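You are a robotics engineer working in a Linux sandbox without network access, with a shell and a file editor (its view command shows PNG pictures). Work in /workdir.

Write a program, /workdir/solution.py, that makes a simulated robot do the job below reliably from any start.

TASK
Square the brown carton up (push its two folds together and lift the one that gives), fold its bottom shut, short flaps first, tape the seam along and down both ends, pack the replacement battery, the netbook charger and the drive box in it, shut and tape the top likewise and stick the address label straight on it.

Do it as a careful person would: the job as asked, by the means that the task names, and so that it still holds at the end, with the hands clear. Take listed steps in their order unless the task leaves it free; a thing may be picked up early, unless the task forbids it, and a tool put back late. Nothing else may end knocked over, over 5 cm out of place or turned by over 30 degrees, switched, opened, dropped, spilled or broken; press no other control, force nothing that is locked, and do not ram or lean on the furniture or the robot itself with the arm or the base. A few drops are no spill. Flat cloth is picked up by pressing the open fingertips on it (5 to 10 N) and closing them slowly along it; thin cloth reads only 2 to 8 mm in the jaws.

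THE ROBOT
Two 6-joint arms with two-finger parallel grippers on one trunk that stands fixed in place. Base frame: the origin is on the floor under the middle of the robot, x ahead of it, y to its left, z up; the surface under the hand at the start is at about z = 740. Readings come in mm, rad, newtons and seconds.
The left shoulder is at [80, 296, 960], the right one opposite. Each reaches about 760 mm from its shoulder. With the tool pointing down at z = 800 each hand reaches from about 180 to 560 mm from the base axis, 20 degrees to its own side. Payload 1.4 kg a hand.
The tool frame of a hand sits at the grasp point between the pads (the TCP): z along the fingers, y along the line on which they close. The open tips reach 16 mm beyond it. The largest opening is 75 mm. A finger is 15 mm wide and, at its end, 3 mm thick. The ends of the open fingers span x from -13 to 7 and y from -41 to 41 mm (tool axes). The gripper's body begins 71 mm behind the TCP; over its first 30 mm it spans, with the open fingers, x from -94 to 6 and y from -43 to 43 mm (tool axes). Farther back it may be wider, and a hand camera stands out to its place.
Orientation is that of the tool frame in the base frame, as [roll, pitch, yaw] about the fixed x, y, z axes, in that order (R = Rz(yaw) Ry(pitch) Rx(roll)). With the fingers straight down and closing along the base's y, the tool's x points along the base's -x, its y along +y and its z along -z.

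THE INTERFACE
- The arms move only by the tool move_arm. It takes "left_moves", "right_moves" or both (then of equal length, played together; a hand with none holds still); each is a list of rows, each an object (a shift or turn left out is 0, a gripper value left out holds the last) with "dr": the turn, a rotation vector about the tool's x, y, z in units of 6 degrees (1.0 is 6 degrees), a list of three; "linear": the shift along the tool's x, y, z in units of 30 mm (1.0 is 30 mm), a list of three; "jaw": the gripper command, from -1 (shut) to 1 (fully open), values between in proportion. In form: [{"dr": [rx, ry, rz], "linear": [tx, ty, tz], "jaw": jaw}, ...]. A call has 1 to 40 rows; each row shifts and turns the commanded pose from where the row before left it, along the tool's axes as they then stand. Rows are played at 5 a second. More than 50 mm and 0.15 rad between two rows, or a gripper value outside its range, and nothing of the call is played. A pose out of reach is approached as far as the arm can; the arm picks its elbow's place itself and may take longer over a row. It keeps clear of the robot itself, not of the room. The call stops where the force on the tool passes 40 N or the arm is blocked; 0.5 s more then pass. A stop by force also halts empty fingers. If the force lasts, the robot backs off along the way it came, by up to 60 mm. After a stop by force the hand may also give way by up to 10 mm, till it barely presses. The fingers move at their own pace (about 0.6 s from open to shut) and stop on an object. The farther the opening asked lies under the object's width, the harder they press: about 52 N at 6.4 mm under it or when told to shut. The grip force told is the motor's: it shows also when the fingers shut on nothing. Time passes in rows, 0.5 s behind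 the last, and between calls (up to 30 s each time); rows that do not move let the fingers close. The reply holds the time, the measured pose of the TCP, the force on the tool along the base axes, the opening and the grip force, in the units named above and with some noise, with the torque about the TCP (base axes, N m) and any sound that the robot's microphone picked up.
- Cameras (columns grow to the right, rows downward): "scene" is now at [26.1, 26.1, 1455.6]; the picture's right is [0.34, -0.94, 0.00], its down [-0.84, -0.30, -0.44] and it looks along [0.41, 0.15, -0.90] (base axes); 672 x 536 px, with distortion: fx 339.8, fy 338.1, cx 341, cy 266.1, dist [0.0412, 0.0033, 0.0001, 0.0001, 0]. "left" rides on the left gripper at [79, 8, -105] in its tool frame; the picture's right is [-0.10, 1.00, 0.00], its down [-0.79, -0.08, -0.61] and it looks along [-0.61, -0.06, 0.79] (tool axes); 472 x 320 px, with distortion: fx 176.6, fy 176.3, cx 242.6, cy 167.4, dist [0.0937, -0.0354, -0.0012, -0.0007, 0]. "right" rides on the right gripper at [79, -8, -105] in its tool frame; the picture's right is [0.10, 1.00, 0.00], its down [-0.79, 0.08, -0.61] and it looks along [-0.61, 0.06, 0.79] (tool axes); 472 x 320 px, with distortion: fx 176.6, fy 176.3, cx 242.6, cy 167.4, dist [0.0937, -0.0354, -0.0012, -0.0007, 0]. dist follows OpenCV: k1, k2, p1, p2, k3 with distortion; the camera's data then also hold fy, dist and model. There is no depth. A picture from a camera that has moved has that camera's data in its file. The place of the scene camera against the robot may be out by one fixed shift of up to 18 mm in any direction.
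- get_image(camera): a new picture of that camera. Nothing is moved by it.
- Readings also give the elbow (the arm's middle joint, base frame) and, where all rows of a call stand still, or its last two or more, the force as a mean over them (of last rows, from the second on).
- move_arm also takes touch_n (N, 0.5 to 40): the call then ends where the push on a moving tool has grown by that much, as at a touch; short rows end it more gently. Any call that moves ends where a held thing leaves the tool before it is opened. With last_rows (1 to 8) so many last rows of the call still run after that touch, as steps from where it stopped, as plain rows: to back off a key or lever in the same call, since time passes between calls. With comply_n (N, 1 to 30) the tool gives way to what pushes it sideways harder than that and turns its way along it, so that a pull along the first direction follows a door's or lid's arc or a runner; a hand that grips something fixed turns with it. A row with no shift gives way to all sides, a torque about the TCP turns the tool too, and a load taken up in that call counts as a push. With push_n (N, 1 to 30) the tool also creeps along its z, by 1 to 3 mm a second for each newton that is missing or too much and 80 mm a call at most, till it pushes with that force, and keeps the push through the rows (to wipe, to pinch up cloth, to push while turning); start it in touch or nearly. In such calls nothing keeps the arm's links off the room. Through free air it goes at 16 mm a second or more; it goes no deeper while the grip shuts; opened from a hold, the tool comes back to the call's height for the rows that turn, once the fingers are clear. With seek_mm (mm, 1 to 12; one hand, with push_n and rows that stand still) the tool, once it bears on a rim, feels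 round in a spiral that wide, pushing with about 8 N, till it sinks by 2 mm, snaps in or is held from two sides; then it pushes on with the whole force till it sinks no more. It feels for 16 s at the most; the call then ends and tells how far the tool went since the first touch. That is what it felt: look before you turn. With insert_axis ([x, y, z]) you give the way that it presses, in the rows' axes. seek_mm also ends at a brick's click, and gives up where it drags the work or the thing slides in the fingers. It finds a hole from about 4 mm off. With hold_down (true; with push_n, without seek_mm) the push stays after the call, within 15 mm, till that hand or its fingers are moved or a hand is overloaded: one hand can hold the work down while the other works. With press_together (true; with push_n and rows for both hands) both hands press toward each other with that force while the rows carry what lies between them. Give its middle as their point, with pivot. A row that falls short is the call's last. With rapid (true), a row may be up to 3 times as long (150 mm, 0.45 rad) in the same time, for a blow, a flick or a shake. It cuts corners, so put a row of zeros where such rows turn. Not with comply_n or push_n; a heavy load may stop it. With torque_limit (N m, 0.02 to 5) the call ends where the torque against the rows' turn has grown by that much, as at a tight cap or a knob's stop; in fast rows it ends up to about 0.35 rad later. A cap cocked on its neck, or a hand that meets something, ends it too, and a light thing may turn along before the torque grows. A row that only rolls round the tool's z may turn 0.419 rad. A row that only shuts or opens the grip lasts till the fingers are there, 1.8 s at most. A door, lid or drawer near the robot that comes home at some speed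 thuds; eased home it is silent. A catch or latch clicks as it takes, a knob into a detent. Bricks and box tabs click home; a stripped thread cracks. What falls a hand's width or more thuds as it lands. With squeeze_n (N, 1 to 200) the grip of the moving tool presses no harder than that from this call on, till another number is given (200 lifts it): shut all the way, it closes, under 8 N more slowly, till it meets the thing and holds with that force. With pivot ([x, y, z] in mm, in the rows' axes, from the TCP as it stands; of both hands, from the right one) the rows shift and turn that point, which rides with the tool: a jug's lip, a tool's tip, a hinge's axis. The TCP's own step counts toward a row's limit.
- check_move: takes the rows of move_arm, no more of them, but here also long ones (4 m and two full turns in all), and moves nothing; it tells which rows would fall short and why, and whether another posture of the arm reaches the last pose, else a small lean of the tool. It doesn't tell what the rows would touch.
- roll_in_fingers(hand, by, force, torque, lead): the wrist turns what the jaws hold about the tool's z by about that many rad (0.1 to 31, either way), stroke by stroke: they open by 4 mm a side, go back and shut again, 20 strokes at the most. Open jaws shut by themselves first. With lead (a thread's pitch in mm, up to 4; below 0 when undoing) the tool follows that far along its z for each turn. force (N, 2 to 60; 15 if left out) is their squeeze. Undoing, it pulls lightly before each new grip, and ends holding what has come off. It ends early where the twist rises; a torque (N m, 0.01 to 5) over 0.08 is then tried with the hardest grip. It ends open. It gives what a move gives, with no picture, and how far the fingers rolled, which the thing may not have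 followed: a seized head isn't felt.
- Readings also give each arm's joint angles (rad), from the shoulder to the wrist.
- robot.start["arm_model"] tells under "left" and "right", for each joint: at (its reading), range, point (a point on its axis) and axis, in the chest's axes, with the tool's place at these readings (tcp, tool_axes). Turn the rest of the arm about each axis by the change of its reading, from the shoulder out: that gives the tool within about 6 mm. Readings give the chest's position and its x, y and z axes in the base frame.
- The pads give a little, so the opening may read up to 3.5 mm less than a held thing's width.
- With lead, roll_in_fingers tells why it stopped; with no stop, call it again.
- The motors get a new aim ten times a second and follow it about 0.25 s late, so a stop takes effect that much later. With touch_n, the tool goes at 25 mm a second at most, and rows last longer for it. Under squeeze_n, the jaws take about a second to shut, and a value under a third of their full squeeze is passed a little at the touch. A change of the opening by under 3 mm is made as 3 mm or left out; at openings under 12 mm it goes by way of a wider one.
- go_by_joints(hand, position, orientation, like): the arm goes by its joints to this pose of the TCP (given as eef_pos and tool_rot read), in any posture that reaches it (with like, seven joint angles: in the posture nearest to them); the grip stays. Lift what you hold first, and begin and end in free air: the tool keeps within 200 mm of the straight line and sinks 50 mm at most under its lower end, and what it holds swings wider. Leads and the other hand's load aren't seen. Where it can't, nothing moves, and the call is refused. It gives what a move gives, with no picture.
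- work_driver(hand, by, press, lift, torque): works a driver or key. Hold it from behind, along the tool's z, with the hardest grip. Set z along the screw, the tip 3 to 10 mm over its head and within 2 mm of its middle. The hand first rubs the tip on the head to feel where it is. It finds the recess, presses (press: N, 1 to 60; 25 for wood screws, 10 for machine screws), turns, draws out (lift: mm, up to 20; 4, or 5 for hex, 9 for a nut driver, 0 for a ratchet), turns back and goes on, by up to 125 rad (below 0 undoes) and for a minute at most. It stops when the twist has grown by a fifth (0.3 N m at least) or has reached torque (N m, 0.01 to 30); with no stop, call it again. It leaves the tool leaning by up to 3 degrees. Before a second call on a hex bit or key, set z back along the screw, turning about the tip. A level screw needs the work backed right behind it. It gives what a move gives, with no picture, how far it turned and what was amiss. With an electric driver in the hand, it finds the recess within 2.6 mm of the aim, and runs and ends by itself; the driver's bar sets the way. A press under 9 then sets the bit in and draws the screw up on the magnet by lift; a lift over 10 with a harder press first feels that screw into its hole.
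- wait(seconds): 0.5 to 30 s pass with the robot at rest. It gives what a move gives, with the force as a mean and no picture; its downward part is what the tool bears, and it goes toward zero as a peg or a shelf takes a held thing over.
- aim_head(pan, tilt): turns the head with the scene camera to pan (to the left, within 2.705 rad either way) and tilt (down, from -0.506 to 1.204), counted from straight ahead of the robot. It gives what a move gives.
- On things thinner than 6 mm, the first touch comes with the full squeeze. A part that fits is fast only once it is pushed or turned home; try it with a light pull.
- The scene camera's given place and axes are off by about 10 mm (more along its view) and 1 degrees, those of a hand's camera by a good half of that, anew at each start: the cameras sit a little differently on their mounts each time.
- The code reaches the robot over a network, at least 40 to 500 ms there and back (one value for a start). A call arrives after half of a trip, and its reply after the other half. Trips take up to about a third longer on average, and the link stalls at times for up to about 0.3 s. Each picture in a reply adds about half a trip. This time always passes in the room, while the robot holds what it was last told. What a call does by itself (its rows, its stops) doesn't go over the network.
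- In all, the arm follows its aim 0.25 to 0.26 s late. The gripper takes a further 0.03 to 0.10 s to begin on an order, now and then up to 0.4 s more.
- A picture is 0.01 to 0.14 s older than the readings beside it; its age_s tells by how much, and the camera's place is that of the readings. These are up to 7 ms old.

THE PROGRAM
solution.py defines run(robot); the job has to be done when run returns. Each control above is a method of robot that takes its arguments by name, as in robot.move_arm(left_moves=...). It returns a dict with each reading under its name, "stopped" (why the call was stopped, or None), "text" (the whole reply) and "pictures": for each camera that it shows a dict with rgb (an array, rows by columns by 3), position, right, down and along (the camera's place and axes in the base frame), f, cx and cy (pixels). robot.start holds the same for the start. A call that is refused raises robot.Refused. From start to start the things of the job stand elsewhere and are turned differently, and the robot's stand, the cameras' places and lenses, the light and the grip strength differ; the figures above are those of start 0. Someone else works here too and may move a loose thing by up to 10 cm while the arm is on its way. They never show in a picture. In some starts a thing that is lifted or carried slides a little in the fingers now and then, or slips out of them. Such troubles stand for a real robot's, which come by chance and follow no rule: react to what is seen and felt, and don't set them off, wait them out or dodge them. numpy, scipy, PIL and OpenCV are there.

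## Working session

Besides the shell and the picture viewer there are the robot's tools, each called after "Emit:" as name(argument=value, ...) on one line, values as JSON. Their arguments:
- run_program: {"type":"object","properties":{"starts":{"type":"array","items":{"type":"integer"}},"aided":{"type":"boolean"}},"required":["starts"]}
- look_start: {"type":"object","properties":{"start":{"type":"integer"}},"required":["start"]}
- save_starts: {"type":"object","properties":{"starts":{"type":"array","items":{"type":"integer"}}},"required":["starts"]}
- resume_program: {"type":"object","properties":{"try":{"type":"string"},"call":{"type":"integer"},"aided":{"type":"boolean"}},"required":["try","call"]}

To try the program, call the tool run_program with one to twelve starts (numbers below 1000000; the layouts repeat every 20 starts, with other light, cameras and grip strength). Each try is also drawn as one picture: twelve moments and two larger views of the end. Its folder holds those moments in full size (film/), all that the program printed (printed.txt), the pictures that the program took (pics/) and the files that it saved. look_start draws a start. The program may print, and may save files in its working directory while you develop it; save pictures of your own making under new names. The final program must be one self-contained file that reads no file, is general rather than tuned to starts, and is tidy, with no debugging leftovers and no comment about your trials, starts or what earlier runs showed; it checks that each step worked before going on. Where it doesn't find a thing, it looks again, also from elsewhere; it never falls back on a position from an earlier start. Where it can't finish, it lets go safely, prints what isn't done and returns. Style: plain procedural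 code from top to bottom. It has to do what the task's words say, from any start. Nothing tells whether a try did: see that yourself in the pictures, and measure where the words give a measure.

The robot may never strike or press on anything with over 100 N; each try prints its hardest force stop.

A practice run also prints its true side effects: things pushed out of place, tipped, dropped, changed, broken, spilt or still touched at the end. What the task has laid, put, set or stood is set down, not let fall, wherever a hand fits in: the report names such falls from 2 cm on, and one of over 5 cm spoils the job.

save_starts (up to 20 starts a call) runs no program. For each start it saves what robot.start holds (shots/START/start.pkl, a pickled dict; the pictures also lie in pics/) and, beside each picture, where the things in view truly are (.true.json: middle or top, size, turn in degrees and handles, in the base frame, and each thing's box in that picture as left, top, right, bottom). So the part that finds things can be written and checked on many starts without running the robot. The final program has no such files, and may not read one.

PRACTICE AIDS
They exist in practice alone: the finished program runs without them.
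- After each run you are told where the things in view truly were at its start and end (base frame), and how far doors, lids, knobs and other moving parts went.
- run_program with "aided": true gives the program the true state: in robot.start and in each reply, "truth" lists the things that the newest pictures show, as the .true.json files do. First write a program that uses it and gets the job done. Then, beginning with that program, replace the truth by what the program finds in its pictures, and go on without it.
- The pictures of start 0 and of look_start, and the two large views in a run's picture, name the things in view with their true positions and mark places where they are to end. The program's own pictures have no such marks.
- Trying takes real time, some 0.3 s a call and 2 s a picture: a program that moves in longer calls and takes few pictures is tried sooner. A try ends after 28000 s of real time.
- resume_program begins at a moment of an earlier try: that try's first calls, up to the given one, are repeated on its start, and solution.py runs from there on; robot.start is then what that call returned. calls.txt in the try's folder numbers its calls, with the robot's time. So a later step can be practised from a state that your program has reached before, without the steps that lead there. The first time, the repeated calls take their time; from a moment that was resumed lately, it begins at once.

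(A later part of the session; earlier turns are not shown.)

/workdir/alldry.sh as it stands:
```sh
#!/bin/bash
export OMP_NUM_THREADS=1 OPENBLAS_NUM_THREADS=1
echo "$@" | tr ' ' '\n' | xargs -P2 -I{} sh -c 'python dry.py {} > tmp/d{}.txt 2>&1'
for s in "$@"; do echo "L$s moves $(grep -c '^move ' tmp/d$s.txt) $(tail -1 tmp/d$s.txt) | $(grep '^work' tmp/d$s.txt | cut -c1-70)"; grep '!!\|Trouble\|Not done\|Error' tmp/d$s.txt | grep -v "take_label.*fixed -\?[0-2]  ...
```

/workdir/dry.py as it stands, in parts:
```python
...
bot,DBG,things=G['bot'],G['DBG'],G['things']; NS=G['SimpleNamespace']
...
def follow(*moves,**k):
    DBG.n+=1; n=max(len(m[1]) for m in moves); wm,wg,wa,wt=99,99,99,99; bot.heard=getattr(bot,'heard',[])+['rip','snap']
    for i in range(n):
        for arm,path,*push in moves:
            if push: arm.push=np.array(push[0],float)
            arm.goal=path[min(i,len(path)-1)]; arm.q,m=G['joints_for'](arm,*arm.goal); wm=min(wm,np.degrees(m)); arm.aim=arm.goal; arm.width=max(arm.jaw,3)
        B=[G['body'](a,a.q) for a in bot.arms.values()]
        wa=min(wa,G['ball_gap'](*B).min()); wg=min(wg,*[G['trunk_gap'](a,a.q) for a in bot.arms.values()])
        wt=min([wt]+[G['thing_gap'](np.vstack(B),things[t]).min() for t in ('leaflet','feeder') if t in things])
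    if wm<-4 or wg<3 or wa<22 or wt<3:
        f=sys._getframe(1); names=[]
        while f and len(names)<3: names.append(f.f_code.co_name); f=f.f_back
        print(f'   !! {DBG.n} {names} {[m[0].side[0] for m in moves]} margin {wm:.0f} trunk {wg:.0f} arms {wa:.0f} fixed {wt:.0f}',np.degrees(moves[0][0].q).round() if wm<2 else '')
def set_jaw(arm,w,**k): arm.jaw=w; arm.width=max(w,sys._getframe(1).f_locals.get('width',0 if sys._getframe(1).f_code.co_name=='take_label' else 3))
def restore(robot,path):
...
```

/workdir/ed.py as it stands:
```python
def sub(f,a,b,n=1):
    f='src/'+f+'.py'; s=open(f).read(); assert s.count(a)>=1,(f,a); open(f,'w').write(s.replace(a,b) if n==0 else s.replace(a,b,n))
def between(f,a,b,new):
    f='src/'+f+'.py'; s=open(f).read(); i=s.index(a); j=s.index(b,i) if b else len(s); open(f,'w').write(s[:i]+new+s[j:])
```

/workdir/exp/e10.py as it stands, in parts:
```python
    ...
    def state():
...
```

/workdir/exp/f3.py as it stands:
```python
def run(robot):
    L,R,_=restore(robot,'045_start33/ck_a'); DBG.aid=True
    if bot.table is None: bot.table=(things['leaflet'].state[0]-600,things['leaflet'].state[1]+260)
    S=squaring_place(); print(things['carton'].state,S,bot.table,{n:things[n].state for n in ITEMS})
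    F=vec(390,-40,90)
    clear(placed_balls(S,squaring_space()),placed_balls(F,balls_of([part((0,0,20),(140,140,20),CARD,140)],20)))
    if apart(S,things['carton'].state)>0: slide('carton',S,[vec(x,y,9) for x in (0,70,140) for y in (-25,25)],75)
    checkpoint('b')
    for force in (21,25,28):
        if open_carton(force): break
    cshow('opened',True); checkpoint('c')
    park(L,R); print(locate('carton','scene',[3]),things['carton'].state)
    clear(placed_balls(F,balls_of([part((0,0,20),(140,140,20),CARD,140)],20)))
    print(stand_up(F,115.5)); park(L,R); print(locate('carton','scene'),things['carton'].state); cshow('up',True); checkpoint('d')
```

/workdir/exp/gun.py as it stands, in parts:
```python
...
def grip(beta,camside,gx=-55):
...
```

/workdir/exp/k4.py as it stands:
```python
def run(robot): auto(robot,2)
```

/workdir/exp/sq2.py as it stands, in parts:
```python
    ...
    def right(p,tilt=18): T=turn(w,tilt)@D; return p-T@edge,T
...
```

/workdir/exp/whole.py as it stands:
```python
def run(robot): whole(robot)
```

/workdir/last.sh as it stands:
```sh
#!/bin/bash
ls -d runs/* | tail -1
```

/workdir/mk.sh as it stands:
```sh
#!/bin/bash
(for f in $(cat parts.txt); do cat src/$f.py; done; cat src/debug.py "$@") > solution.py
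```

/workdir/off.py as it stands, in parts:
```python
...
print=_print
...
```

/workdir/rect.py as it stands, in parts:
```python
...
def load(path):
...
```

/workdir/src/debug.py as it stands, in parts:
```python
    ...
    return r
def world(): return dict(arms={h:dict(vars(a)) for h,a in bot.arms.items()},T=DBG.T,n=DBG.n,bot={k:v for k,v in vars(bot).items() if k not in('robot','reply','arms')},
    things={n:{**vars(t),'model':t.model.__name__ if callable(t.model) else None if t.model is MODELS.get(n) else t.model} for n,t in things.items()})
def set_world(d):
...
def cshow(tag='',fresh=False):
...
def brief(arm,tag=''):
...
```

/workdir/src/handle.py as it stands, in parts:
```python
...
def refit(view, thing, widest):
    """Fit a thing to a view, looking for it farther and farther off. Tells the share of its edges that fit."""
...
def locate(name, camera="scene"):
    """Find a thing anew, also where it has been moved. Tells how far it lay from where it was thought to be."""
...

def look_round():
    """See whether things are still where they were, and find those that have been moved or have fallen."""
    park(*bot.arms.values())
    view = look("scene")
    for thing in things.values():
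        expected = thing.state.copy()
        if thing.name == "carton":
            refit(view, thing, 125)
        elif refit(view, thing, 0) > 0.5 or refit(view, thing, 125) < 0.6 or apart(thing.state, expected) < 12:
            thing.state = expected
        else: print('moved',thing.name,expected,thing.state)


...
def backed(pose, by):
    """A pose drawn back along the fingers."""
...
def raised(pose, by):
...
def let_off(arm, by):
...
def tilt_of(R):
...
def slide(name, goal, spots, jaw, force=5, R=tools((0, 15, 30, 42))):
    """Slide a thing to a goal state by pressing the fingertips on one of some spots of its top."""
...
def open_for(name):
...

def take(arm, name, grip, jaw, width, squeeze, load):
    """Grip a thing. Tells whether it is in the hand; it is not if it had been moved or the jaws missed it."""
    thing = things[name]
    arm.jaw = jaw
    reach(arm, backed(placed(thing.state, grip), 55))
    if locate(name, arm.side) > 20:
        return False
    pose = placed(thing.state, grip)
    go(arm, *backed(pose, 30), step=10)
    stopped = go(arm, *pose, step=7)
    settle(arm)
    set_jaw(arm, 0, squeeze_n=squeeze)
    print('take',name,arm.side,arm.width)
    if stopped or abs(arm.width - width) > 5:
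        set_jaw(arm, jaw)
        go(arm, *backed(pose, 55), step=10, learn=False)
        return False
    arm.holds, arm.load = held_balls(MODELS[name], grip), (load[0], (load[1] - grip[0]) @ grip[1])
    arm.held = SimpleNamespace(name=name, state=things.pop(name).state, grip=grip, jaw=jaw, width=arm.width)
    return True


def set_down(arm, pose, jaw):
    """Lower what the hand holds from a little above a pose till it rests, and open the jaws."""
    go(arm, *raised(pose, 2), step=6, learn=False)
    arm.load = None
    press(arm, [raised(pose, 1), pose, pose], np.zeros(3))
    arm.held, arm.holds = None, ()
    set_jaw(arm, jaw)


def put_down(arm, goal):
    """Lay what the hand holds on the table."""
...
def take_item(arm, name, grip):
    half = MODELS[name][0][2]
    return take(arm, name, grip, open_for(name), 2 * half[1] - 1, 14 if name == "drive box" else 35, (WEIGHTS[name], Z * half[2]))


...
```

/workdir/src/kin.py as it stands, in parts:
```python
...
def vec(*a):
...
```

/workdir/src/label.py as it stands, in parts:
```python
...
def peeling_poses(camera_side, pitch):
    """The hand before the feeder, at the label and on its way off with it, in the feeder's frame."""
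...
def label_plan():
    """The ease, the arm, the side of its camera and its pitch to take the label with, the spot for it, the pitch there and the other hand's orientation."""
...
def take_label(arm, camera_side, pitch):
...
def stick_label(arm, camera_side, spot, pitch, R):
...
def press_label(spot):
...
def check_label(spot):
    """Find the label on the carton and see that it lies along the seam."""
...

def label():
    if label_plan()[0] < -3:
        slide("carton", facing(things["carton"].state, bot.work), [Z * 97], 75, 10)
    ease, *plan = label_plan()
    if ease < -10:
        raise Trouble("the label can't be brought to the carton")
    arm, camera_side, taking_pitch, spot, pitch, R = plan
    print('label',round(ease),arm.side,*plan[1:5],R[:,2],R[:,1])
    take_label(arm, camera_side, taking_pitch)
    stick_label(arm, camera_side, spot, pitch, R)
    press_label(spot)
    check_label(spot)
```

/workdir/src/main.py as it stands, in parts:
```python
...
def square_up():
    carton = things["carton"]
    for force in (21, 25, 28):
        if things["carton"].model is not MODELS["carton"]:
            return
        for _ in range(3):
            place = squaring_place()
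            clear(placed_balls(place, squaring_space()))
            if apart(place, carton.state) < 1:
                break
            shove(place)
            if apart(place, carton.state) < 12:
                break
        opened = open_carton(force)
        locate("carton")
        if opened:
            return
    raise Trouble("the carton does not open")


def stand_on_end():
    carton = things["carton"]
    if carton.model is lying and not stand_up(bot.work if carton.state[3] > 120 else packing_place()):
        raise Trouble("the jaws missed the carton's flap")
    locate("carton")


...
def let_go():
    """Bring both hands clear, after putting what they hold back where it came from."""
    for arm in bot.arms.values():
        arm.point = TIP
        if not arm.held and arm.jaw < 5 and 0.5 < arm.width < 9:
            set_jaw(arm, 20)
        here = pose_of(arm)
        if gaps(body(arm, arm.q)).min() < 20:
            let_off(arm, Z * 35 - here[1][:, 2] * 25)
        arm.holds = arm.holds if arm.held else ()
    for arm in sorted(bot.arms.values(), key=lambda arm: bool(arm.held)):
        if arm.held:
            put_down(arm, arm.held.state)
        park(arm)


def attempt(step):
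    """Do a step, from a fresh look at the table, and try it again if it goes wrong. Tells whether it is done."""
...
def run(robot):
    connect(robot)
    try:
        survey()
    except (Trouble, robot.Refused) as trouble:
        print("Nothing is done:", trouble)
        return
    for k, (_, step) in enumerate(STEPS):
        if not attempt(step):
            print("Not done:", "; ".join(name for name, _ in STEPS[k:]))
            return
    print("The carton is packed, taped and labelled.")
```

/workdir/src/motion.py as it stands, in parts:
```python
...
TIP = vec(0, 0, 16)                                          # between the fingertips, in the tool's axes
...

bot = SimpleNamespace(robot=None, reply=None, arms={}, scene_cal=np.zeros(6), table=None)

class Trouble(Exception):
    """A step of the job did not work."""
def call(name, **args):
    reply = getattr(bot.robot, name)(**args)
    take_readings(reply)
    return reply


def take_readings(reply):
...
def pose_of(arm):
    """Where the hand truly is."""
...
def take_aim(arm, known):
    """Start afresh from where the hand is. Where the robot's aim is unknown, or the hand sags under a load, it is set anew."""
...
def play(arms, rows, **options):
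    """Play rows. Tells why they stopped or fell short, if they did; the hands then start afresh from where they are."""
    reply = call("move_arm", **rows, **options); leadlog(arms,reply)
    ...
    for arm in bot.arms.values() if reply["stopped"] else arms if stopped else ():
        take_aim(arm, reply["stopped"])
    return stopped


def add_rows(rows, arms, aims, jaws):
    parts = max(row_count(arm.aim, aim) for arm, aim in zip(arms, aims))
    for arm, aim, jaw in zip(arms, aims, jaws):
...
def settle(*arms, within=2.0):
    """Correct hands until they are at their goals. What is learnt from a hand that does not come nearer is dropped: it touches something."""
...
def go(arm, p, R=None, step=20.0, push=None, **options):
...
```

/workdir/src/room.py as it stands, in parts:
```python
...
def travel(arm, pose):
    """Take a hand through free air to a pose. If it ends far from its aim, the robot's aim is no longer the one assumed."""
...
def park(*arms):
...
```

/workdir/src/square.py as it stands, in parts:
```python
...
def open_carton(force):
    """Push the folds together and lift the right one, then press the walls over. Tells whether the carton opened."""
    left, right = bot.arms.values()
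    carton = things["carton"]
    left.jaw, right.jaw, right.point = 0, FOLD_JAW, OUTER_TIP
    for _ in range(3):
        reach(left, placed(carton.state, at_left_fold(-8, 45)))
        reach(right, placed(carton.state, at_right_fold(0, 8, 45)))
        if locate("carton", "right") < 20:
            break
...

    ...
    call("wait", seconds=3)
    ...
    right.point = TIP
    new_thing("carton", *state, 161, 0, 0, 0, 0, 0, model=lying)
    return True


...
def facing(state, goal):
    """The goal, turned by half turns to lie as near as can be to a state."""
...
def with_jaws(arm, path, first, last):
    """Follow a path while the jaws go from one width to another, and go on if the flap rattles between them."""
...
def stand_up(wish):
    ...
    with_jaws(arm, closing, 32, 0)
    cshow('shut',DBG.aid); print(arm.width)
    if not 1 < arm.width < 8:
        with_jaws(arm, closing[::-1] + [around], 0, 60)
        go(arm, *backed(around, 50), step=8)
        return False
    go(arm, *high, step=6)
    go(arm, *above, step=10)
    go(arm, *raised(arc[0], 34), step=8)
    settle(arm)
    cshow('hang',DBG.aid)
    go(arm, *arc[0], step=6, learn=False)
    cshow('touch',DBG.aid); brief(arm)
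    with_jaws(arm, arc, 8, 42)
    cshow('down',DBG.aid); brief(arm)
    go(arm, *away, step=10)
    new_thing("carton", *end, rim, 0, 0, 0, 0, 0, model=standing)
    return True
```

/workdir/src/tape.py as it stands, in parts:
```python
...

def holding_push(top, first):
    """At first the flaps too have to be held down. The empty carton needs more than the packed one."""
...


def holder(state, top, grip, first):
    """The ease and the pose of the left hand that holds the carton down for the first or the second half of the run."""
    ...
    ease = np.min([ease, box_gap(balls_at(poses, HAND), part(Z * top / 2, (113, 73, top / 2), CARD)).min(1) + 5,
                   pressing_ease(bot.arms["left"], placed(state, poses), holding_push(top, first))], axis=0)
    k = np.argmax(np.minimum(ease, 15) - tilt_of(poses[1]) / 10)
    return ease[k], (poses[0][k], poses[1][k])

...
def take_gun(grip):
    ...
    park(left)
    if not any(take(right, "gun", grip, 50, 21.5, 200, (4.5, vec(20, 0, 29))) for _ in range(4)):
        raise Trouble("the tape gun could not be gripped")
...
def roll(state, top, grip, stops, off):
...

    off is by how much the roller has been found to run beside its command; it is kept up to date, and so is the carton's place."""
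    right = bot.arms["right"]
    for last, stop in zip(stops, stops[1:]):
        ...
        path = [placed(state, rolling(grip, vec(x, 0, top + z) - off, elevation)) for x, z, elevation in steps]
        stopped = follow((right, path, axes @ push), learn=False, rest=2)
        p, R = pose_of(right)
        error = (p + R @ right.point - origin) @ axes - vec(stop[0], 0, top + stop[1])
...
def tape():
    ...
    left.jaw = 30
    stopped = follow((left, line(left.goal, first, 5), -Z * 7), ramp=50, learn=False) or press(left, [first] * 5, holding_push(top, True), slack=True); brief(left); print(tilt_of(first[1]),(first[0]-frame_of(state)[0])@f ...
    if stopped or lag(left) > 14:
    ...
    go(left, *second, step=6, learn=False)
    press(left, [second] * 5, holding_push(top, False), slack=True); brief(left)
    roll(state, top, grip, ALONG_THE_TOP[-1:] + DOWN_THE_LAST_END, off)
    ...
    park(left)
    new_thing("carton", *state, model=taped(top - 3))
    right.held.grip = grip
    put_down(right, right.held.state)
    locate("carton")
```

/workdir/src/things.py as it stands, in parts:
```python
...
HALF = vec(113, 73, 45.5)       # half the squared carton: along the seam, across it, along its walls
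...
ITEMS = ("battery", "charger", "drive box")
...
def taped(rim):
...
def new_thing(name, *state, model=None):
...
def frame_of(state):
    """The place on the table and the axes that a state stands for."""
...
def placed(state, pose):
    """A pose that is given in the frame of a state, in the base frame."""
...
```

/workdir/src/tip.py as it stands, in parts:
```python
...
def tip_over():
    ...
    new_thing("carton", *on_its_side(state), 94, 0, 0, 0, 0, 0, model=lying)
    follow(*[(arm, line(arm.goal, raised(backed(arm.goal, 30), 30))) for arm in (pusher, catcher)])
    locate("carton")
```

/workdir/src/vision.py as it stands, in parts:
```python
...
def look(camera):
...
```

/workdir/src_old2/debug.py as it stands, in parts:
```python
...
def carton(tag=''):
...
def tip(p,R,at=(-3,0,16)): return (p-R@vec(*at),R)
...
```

View /workdir/tmp/m.png

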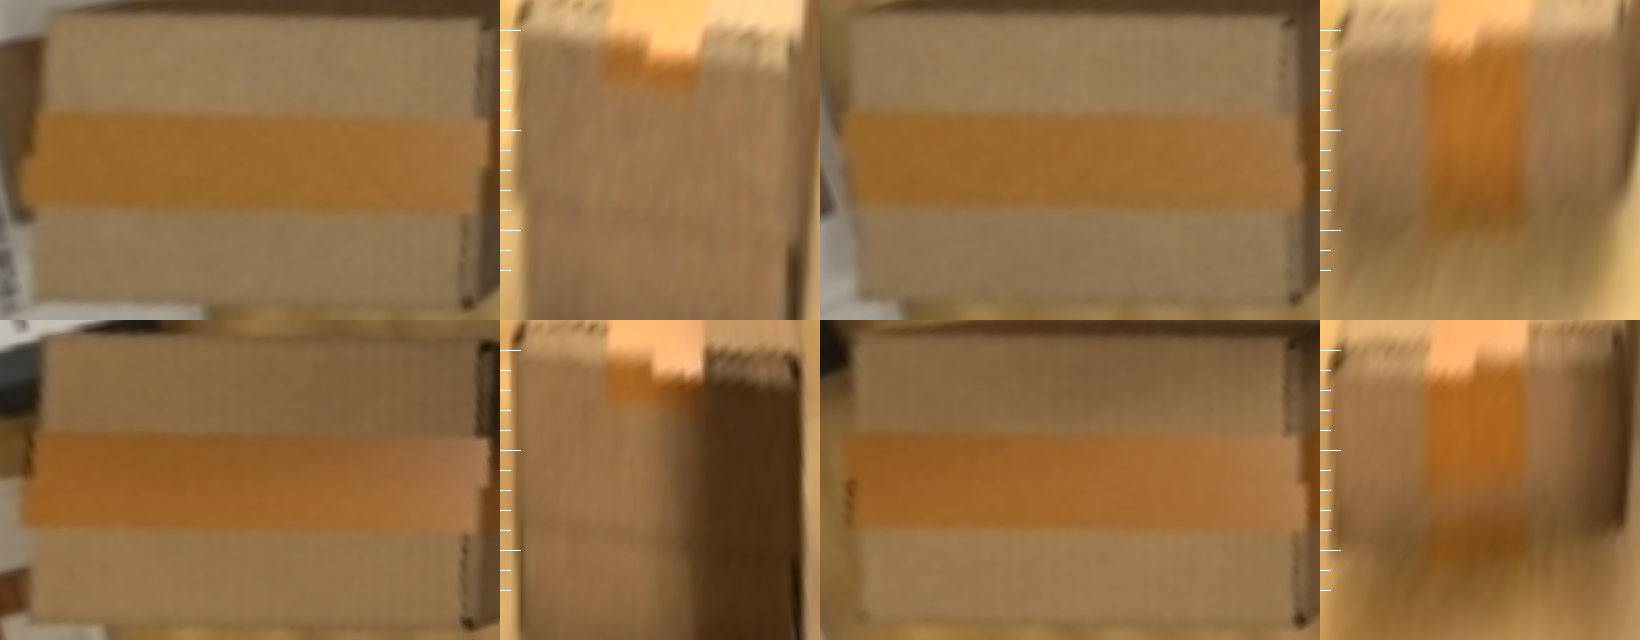

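```bash
cd /workdir && python - <<'E'
from ed import *
between('tape','def holding_push(top, first):','def holder(','''def holding_push(state, top, first):
    """The holding hand pushes against the roller, lest the carton tip. It needs more to hold the flaps down too, and on the empty carton."""
    return frame_of(state)[1] @ vec(-1.5 if first else 3, 0, -9 - 4 * first - 3 * (top > 120))


''')
sub('tape','holding_push(top, first))], axis=0)','holding_push(state, top, first))], axis=0)')
sub('tape','k = np.argmax(np.minimum(ease, 15) - tilt_of(poses[1]) / 10)','k = np.argmax(np.minimum(ease, 15) - tilt_of(poses[1]) / 10 - np.abs(poses[0][:, 0]) / 30)')
sub('tape','holding_push(top, True), slack=True)','holding_push(state, top, True), slack=True)')
sub('tape','holding_push(top, False), slack=True); brief(left)','holding_push(state, top, False), slack=True); brief(left); print(tilt_of(second[1]),(second[0]-frame_of(state)[0])@frame_of(state)[1])')
sub('tape','''    off is by how much the roller has been found to run beside its command; it is kept up to date, and so is the carton's place."""''',
'''    off is by how much the roller has been found to run beside its command; it is kept up to date, and so is the carton's place.
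    The tape is heard to rip off its roll while it is being laid; this is counted for each end and for the top."""''')
sub('tape','''        stopped = follow((right, path, axes @ push), learn=False, rest=2)
''','''        bot.heard = ""
        stopped = follow((right, path, axes @ push), learn=False, rest=2)
        bot.rips[1 + (stop[0] > 120) - (stop[0] < -120)] += bot.heard.count("rip")
        bot.rips[1] *= "snap" not in bot.heard or stop[0] > 125
''')
sub('tape','''    new_thing("carton", *state, model=taped(top - 3))
    right.held.grip = grip
    put_down(right, right.held.state)
    locate("carton")''','''    carton.state[:3] = state
    right.held.grip = grip
    put_down(right, right.held.state); print('rips',bot.rips)
    if (bot.rips < (2, 5, 2)).any():
        raise Trouble("the tape did not stick all the way")
    bot.rips[:] = 0
    new_thing("carton", *state, model=taped(top - 3))
    locate("carton")''')
sub('motion','scene_cal=np.zeros(6), table=None)','scene_cal=np.zeros(6), table=None, heard="", rips=np.zeros(3))')
sub('motion','''    take_readings(reply)
    return reply
''','''    take_readings(reply)
    bot.heard += str(reply.get("heard", ""))
    return reply
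''')
E
sed -i "s/bot.heard=getattr(bot,'heard',\[\])+\['rip','snap'\]/bot.heard='rip'/" dry.py
echo 'def run(robot): auto(robot,1)' > exp/k4.py; ./mk.sh exp/k4.py; grep -h "checkpoint 7 " runs/081_start{22,37,31}/log.txt
cat > t62.py <<'E'
exec(open('off.py').read())
for r in (22,37,31):
    set_world(pickle.load(open(f'runs/081_start{r}/ck_7.pkl','rb'))); c=things['carton']; st=facing(bot.work,c.state); st[:2]=c.state[:2]; st[2]=facing(bot.work,c.state)[2]
    for top in (164,97):
        for first in (True,False):
            e,p=holder(st,top,bot.grip,first); print(r,st.round(),top,first,round(e),(p[0]+p[1]@TIP).round(),tilt_of(p[1]).round())
E
python t62.py
```

```text
== checkpoint 7 call 375
== checkpoint 7 call 384
== checkpoint 7 call 543
22 [440.  54. 158.] 164 True 17 [ 60.   0. 164.] 35.0
22 [440.  54. 158.] 164 False 21 [-60. -54. 164.] 50.0
22 [440.  54. 158.] 97 True 17 [60.  0. 97.] 35.0
22 [440.  54. 158.] 97 False 15 [-85. -54.  97.] 35.0
37 [434. -65. 158.] 164 True 19 [ 60.   0. 164.] 40.0
37 [434. -65. 158.] 164 False 8 [-60. -54. 164.] 50.0
37 [434. -65. 158.] 97 True 22 [60.  0. 97.] 40.0
37 [434. -65. 158.] 97 False 14 [-60. -54.  97.] 62.0
31 [422. -59. 151.] 164 True 16 [ 60.   0. 164.] 35.0
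31 [422. -59. 151.] 164 False 9 [-60. -54. 164.] 50.0
31 [422. -59. 151.] 97 True 16 [60.  0. 97.] 35.0
31 [422. -59. 151.] 97 False 15 [-60. -54.  97.] 62.0
```

```bash
cd /workdir && python - <<'E'
from ed import *
sub('tape','k = np.argmax(np.minimum(ease, 15) - tilt_of(poses[1]) / 10 - np.abs(poses[0][:, 0]) / 30)','k = np.argmax(np.minimum(ease, 15) - tilt_of(poses[1]) / 10)')
E
python t62.py; ./mk.sh exp/k4.py
```

```text
22 [440.  54. 158.] 164 True 19 [ 80.   0. 164.] 30.0
22 [440.  54. 158.] 164 False 17 [-85. -54. 164.] 50.0
22 [440.  54. 158.] 97 True 19 [80.  0. 97.] 30.0
22 [440.  54. 158.] 97 False 15 [-85. -54.  97.] 35.0
37 [434. -65. 158.] 164 True 24 [ 80.   0. 164.] 35.0
37 [434. -65. 158.] 164 False 8 [-60. -54. 164.] 50.0
37 [434. -65. 158.] 97 True 21 [80.  0. 97.] 35.0
37 [434. -65. 158.] 97 False 14 [-60. -54.  97.] 62.0
31 [422. -59. 151.] 164 True 17 [ 80.   0. 164.] 30.0
31 [422. -59. 151.] 164 False 9 [-60. -54. 164.] 50.0
31 [422. -59. 151.] 97 True 17 [80.  0. 97.] 30.0
31 [422. -59. 151.] 97 False 15 [-60. -54.  97.] 62.0
```

Emit:
resume_program(try="081_start22", call=375, aided=true)

```text
start 22: the program ran to its end; ended at 999 s after 90 calls; force stops 0; side effects: none; picture: runs/089_start22/film.png
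truly, at the start (base frame, mm): brown carton middle [312.0, -74.0, 742.0], turned -90.0 degrees; replacement battery middle [327.0, 268.0, 749.0], turned -34.0 degrees; brown carton inside top [272.0, -74.0, 813.0], turned -90.0 degrees; netbook charger middle [259.0, 147.0, 754.0], turned 160.0 degrees; drive box middle [487.0, 159.0, 751.0], turned 113.0 degrees; address label middle [514.0, -215.0, 815.0], turned -71.0 degrees; brown carton back wall middle [313.0, -213.0, 751.0], turned to 178.0 degrees (shut 90.0, open 0.0); brown carton back bottom flap middle [231.0, -214.0, 751.0], turned to 0.0 degrees (shut 90.0, open 0.0); brown carton back top flap middle [394.0, -213.0, 751.0], turned to 0.0 degrees (shut 90.0, open 0.0); brown carton left wall middle [311.0, -33.0, 748.0], turned to 2.0 degrees (shut 90.0, open 0.0); brown carton front bottom flap middle [230.0, -74.0, 742.0], turned to 0.0 degrees (shut 90.0, open 0.0); brown carton left bottom flap middle [234.0, -34.0, 748.0], turned to 0.0 degrees (shut 90.0, open 0.0); brown carton left top flap middle [389.0, -33.0, 748.0], turned to 0.0 degrees (shut 90.0, open 0.0); brown carton front top flap middle [393.0, -73.0, 742.0], turned to 0.0 degrees (shut 90.0, open 0.0); label feeder middle [539.0, -207.0, 777.0], turned -71.0 degrees; red tape gun middle [432.0, -443.0, 769.0], turned -7.0 degrees
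truly, at the end (base frame, mm): brown carton middle [411.0, -22.0, 856.0], turned -19.0 degrees; replacement battery middle [322.0, 314.0, 749.0], turned -11.0 degrees; brown carton inside top [435.0, 46.0, 896.0], turned -19.0 degrees; netbook charger middle [248.0, 215.0, 754.0], turned 92.0 degrees; drive box middle [494.0, 288.0, 751.0], turned 90.0 degrees; address label middle [514.0, -215.0, 815.0], turned -71.0 degrees; folded blue t-shirt middle [313.0, -730.0, 771.0], turned -89.0 degrees; folded grey t-shirt middle [305.0, -738.0, 750.0], turned -91.0 degrees; red tape gun middle [429.0, -457.0, 769.0], turned 33.0 degrees
truly, parts that move: brown carton back wall turns from 90 (shut) to 0 (open) degrees: 178 at the start, 45 to 178 on the way, 92.7 at the end; brown carton back bottom flap turns from 90 (shut) to 0 (open) degrees: 0 at the start, -12.4 to 90.4 on the way, 90.3 at the end; brown carton back top flap turns from 90 (shut) to 0 (open) degrees: 0 at the start, -0.2 to 2.5 on the way, 1.6 at the end; brown carton left wall turns from 90 (shut) to 0 (open) degrees: 2 at the start, 2 to 135 on the way, 87.3 at the end; brown carton front bottom flap turns from 90 (shut) to 0 (open) degrees: 0 at the start, -1.2 to 90.3 on the way, 90.3 at the end; brown carton left bottom flap turns from 90 (shut) to 0 (open) degrees: 0 at the start, 0 to 150.2 on the way, 90 at the end; brown carton left top flap turns from 90 (shut) to 0 (open) degrees: 0 at the start, 0 to 1.8 on the way, 1.3 at the end; brown carton front top flap turns from 90 (shut) to 0 (open) degrees: 0 at the start, -1.1 to 5 on the way, 0.8 at the end
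465 The carton is done
```

```bash
cd /workdir && d=$(./last.sh); echo $d; cut -c1-130 $d/log.txt | tail -52; ls $d/*scene.pkl | tail -1
```

```text
runs/089_start22
   (-134, -36) [-3. -0.  2.] [ 0. -0. -0.]
   (-126, -36) [-1. -1. -0.] [ 1.  0. -0.]
  [411] heard: rip
   (-125, -36) [-5. -3.  2.] [6. 1. 0.]
   (-125, -26) [-2.  1.  3.] [ 6. -1.  0.]
  [413] heard: rip
   (-125, -13) [-0.  1. -1.] [ 5. -0.  0.]
   (-126, -11) [-6. -7.  9.] [0. 0. 0.]
   (-126, 18) [ 1.  6. -9.] [ 0. -0.  0.]
   (-102, 19) [-0.  0. -1.] [0. 0. 0.]
   (-97, 13) [ 1.  1. -3.] [ 0.  0. -1.]
  [418] heard: rip
   (-95, 12) [ 4. -1.  0.] [ 1.  0. -6.]
  [419] heard: rip
   (-85, 12) [ 2. -0.  2.] [  1.  -1. -12.]
  [423] heard: rip
   (-55, 12) [ 1. -1.  2.] [  0.  -1. -12.]
  [424] heard: rip, rip
   (-20, 12) [-1. -2.  4.] [  1.  -1. -12.]
  [425] heard: rip, rip
   (20, 12) [-1.  0.  5.] [  0.  -1. -12.]
    l p [539.6  81.  918.2] err [ 2.  -2.6  3.9] [-0.8 -0.6 -0.1] felt [ -2.9   1.6 -12.6] F [-0. -0. 11.] w 0.0
50.00000000000001 [-75.5 -64.6 174.3]
  [433] heard: rip
   (60, 12) [-1.  1.  5.] [  0.  -2. -12.]
  [434] heard: rip, rip
   (85, 12) [-2.  3.  5.] [ -0.  -2. -11.]
  [435] heard: rip
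   (98, 12) [2. 1. 3.] [-0. -2. -7.]
   (100, 13) [1. 2. 0.] [-1. -1. -1.]
   (112, 17) [ 0. -2.  3.] [-0. -1. -0.]
   (130, 12) [ 1. -2.  3.] [-0. -1. -0.]
   (129, -14) [ 2. -3.  2.] [-1. -0. -0.]
   (125, -17) [-1.  0.  1.] [-1. -0. -0.]
  [441] heard: rip
   (125, -19) [-4.  3.  2.] [-6. -1. -1.]
  [442] heard: rip
   (125, -32) [-2.  3. -3.] [-5. -1. -1.]
  [443] heard: rip
   (125, -44) [-1.  1. -4.] [-5. -1. -1.]
   (126, -42) [-2.  2. -2.] [-1. -1. -0.]
   (127, -40) [ 0.  2. -6.] [-1. -0.  0.]
   (135, -40) [ 3. -2.  0.] [-0. -1. -1.]
   (160, -35) [-3. -1.  0.] [-0. -1. -0.]
  [450] heard: snap
   in hand gun ('right',) [0.7] [ 2.  -0.2  4.5 -0.3  3.5 -0.3]
#461  gun true [429.0, -457.0, 769.0] 33.0 0 mine [ 425.8 -458.    33. ]
rips [ 2. 11.  3.]
   fit carton scene 0.58 0.58 0.58 0.59 [442.6  46.7 160.7]
#465 done c [438.  44. 856.] -19.0 n [   0    0 -100] lw:87
== checkpoint 8 call 465
The carton is done
runs/089_start22/v464_scene.pkl
```

```bash
cd /workdir; python t61.py runs/081_start22/v472_scene.pkl runs/089_start22/v464_scene.pkl 2>&1 | tail -3
```

```text
   fit carton scene 0.61 0.61 [445.5  36.2 166.9]
   fit carton scene 0.58 0.58 [442.7  46.7 160.7]
```

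View /workdir/tmp/m.png

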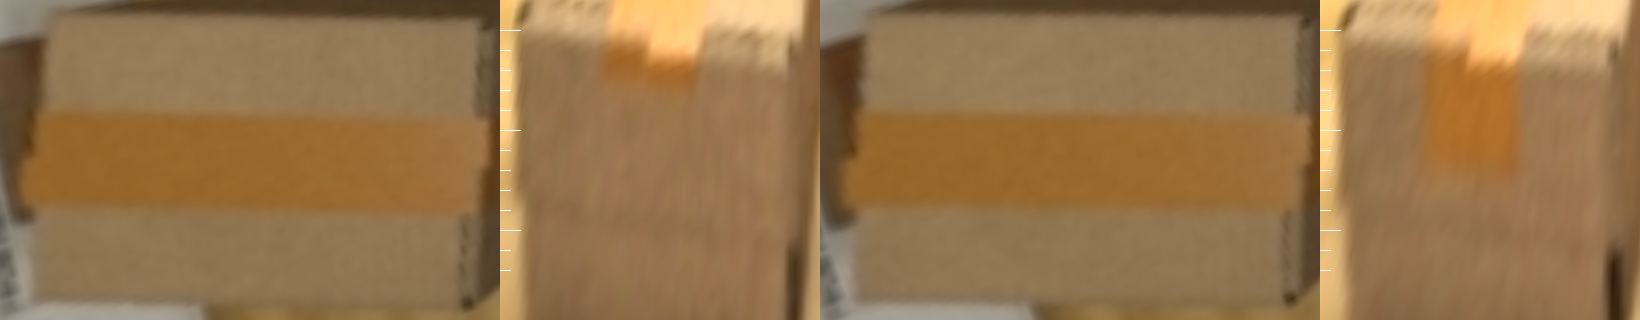

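```bash
cd /workdir && python - <<'E'
from ed import *
sub('tape','(bot.rips < (2, 5, 2))','(bot.rips < (1, 5, 2))')
sub('motion','''        take_aim(arm, reply["stopped"])
    return stopped
''','''        take_aim(arm, reply["stopped"])
    for arm in bot.arms.values():
        if arm.held and arm.width < arm.held.width - 9:
            raise Trouble("the %s slipped out of the hand" % dropped(arm))
    return stopped
''')
sub('handle','def set_down(arm, pose, jaw):','''def dropped(arm):
    """Note that what the hand held now lies somewhere under it, on the table or in the open carton. Tells its name."""
    held, carton = arm.held, things["carton"]
    p, R = pose_of(arm)
    axes = R @ held.grip[1].T
    p = p - axes @ held.grip[0]
    origin, carton_axes = frame_of(carton.state)
    inside = carton.model is standing and carton.state[3] < 120 and (np.abs((p - origin) @ carton_axes)[:2] < HALF[:2]).all()
    if held.name not in ITEMS or not inside:
        new_thing(held.name, *p[:2], np.degrees(np.arctan2(axes[1, 0], axes[0, 0])))
    arm.held, arm.holds, arm.load = None, (), None
    return held.name


def set_down(arm, pose, jaw):''')
sub('handle','def take(arm, name, grip, jaw, width, squeeze, load):','def take(arm, name, grip, jaw, widths, squeeze, load):')
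sub('handle','if stopped or abs(arm.width - width) > 5:','if stopped or np.abs(arm.width - widths).min() > 5:')
sub('handle','open_for(name), 2 * half[1] - 1, 14','open_for(name), 2 * half[1:] - 1, 14')
sub('tape','50, 21.5, 200,','50, vec(21.5), 200,')
sub('handle','def look_round():','''def has_changed(before):
    """Whether the picture shows the carton as it is now thought to be, rather than as it was before. It is found anew."""
    park(*bot.arms.values())
    view, after = look("scene"), things["carton"]
    fit = refit(view, after, 125)
    things["carton"] = before
    if fit < 0.55 and refit(view, before, 125) > max(fit + 0.1, 0.5):
        return False
    things["carton"] = after
    if fit < 0.42:
        locate("carton")
    return True


def look_round():''')
between('square','''    cshow('shut',DBG.aid); print(arm.width)''',None,'''    cshow('shut',DBG.aid); print(arm.width)
    if not 1 < arm.width < 8:
        with_jaws(arm, closing[::-1] + [around], 0, 60)
        go(arm, *backed(around, 50), step=8)
        return False
    for pose, step in ((high, 6), (above, 10), (raised(arc[0], 34), 8)):
        if go(arm, *pose, step=step) and arm.width > 1:
            go(arm, *pose, step=step)
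        if arm.width < 1:
            end = np.r_[arm.goal[0][:2], state[2] if pose is high else end[2]]
            let_off(arm, Z * 40)
            break
    else:
        settle(arm)
        cshow('hang',DBG.aid)
        go(arm, *arc[0], step=6, learn=False)
        cshow('touch',DBG.aid); brief(arm)
        with_jaws(arm, arc, 8, 42)
        cshow('down',DBG.aid); brief(arm)
        go(arm, *away, step=10)
    new_thing("carton", *end, rim, 0, 0, 0, 0, 0, model=standing)
    return has_changed(carton)
''')
sub('square','''    new_thing("carton", *state, 161, 0, 0, 0, 0, 0, model=lying)
    return True
''','''    new_thing("carton", *state, 161, 0, 0, 0, 0, 0, model=lying)
    return has_changed(carton)
''')
sub('main','''        opened = open_carton(force)
        locate("carton")
        if opened:
            return
''','''        if open_carton(force):
            return
        locate("carton")
''')
sub('main','''        raise Trouble("the jaws missed the carton's flap")
    locate("carton")
''','''        raise Trouble("the jaws missed or lost the carton's flap")
''')
sub('tip','''    carton = things["carton"]
    for trial in range(5):''','''    carton = things["carton"]
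    if carton.model is lying:
        return
    for trial in range(5):''')
sub('tip','''for arm in (pusher, catcher)])
    locate("carton")''','''for arm in (pusher, catcher)])
    if not has_changed(carton):
        raise Trouble("the carton did not tip over")''')
sub('main','''        arm.holds = arm.holds if arm.held else ()
''','')
between('label','def label():',None,'''def label():
    if not any(len(arm.holds) for arm in bot.arms.values()):
        if label_plan()[0] < -3:
            slide("carton", facing(things["carton"].state, bot.work), [Z * 97], 75, 10)
        ease, *bot.labelling = label_plan()
        if ease < -10:
            raise Trouble("the label can't be brought to the carton")
        print('label',round(ease),bot.labelling[0].side,*bot.labelling[1:5])
        take_label(*bot.labelling[:3])
    arm, camera_side, _, spot, pitch, R = bot.labelling
    stick_label(arm, camera_side, spot, pitch, R)
    press_label(spot)
    check_label(spot)


def return_label():
    """Leave a label that could not be stuck on where it came from."""
    arm, camera_side, pitch = bot.labelling[:3]
    before, at, *away = [placed(things["feeder"].state, pose) for pose in peeling_poses(camera_side, pitch)]
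    travel(arm, away[-1])
    go(arm, *raised(at, 4), step=8, learn=False)
    arm.holds = ()
    set_jaw(arm, 20)
    go(arm, *before, step=6, learn=False)
    park(arm)
''')
sub('main','''        if not attempt(step):
''','''        if not attempt(step):
            if step is label and any(len(arm.holds) for arm in bot.arms.values()):
                with suppress(Trouble, robot.Refused):
                    return_label()
''')
sub('debug',"if k not in('robot','reply','arms')","if k not in('robot','reply','arms','labelling')")
E
sed -i "s/sys._getframe(1).f_locals.get('width',0 if sys._getframe(1).f_code.co_name=='take_label' else 3))/sys._getframe(1).f_locals.get('widths',[0 if sys._getframe(1).f_code.co_name=='take_label' else 3])[0])/" dry.py
./mk.sh exp/whole.py; (timeout 575 ./alldry.sh 3 7 8 10 14 15 ) 2>&1
```

```text
L3 moves 2 dry end, calls 445 cpu 129 | work 6 [440.  60. 160.] [ 9.3 28.1 11.5] 134.70054653838258 12.9531939
L7 moves 4 dry end, calls 466 cpu 137 | work 9 [425.  80. 165.] [ 7.8 22.6  6.4] 83.4056007789669 16.775635598
   !! 428 ['take_label', 'label', 'attempt'] ['r'] margin 53 trunk 99 arms 99 fixed 3 
L8 moves 4 dry end, calls 473 cpu 118 | work 1 [440.  60. 160.] [ 9.3 28.1 11.5] 51.16878695568531 17.18950337
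L10 moves 2 dry end, calls 455 cpu 123 | work 4 [425. 140. 175.] [10.7 33.9 13.6] 33.62568123234644 14.27056074
L14 moves 4 dry end, calls 464 cpu 118 | work 1 [425. 120. 170.] [10.9 25.1  7.2] 59.13917859065978 15.43062178
   !! 425 ['take_label', 'label', 'attempt'] ['l'] margin 35 trunk 99 arms 99 fixed 3 
L15 moves 2 dry end, calls 464 cpu 126 | work 4 [440.  60. 160.] [ 9.3 28.1 11.5] 139.58060400318251 12.9531939
```

```bash
cd /workdir && (timeout 575 ./alldry.sh 16 19 0 4 5 13 ) 2>&1
```

```text
L16 moves 3 dry end, calls 139 cpu 79 | work 9 [440.  60. 160.] [ 9.3 28.1 11.5] 143.69323396400677 12.9531939
Trouble: the right arm finds no free way
Trouble: the right arm finds no free way
Trouble: the right arm finds no free way
Not done 6 lay the tape gun ready
L19 moves 3 dry end, calls 463 cpu 137 | work 7 [425.  80. 165.] [ 7.8 22.6  6.4] 88.04387325798106 16.77563559
L0 moves 3 dry end, calls 463 cpu 120 | work 1 [425. 120. 170.] [10.9 25.1  7.2] 65.85964119796206 15.43062178
L4 moves 4 dry end, calls 474 cpu 127 | work 5 [455.  60. 160.] [10.1 20.9 20.5] 36.30655130700761 12.94644947
L5 moves 2 dry end, calls 446 cpu 114 | work 1 [440.  40. 155.] [10.4 22.8  8.6] 33.14679408565144 16.71131844
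L13 moves 3 dry end, calls 454 cpu 111 | work 1 [440.  20. 155.] [ 6.7 21.9 14. ] 32.36696030662269 15.88433141
   !! 416 ['take_label', 'label', 'attempt'] ['l'] margin 16 trunk 91 arms 99 fixed 3 
```

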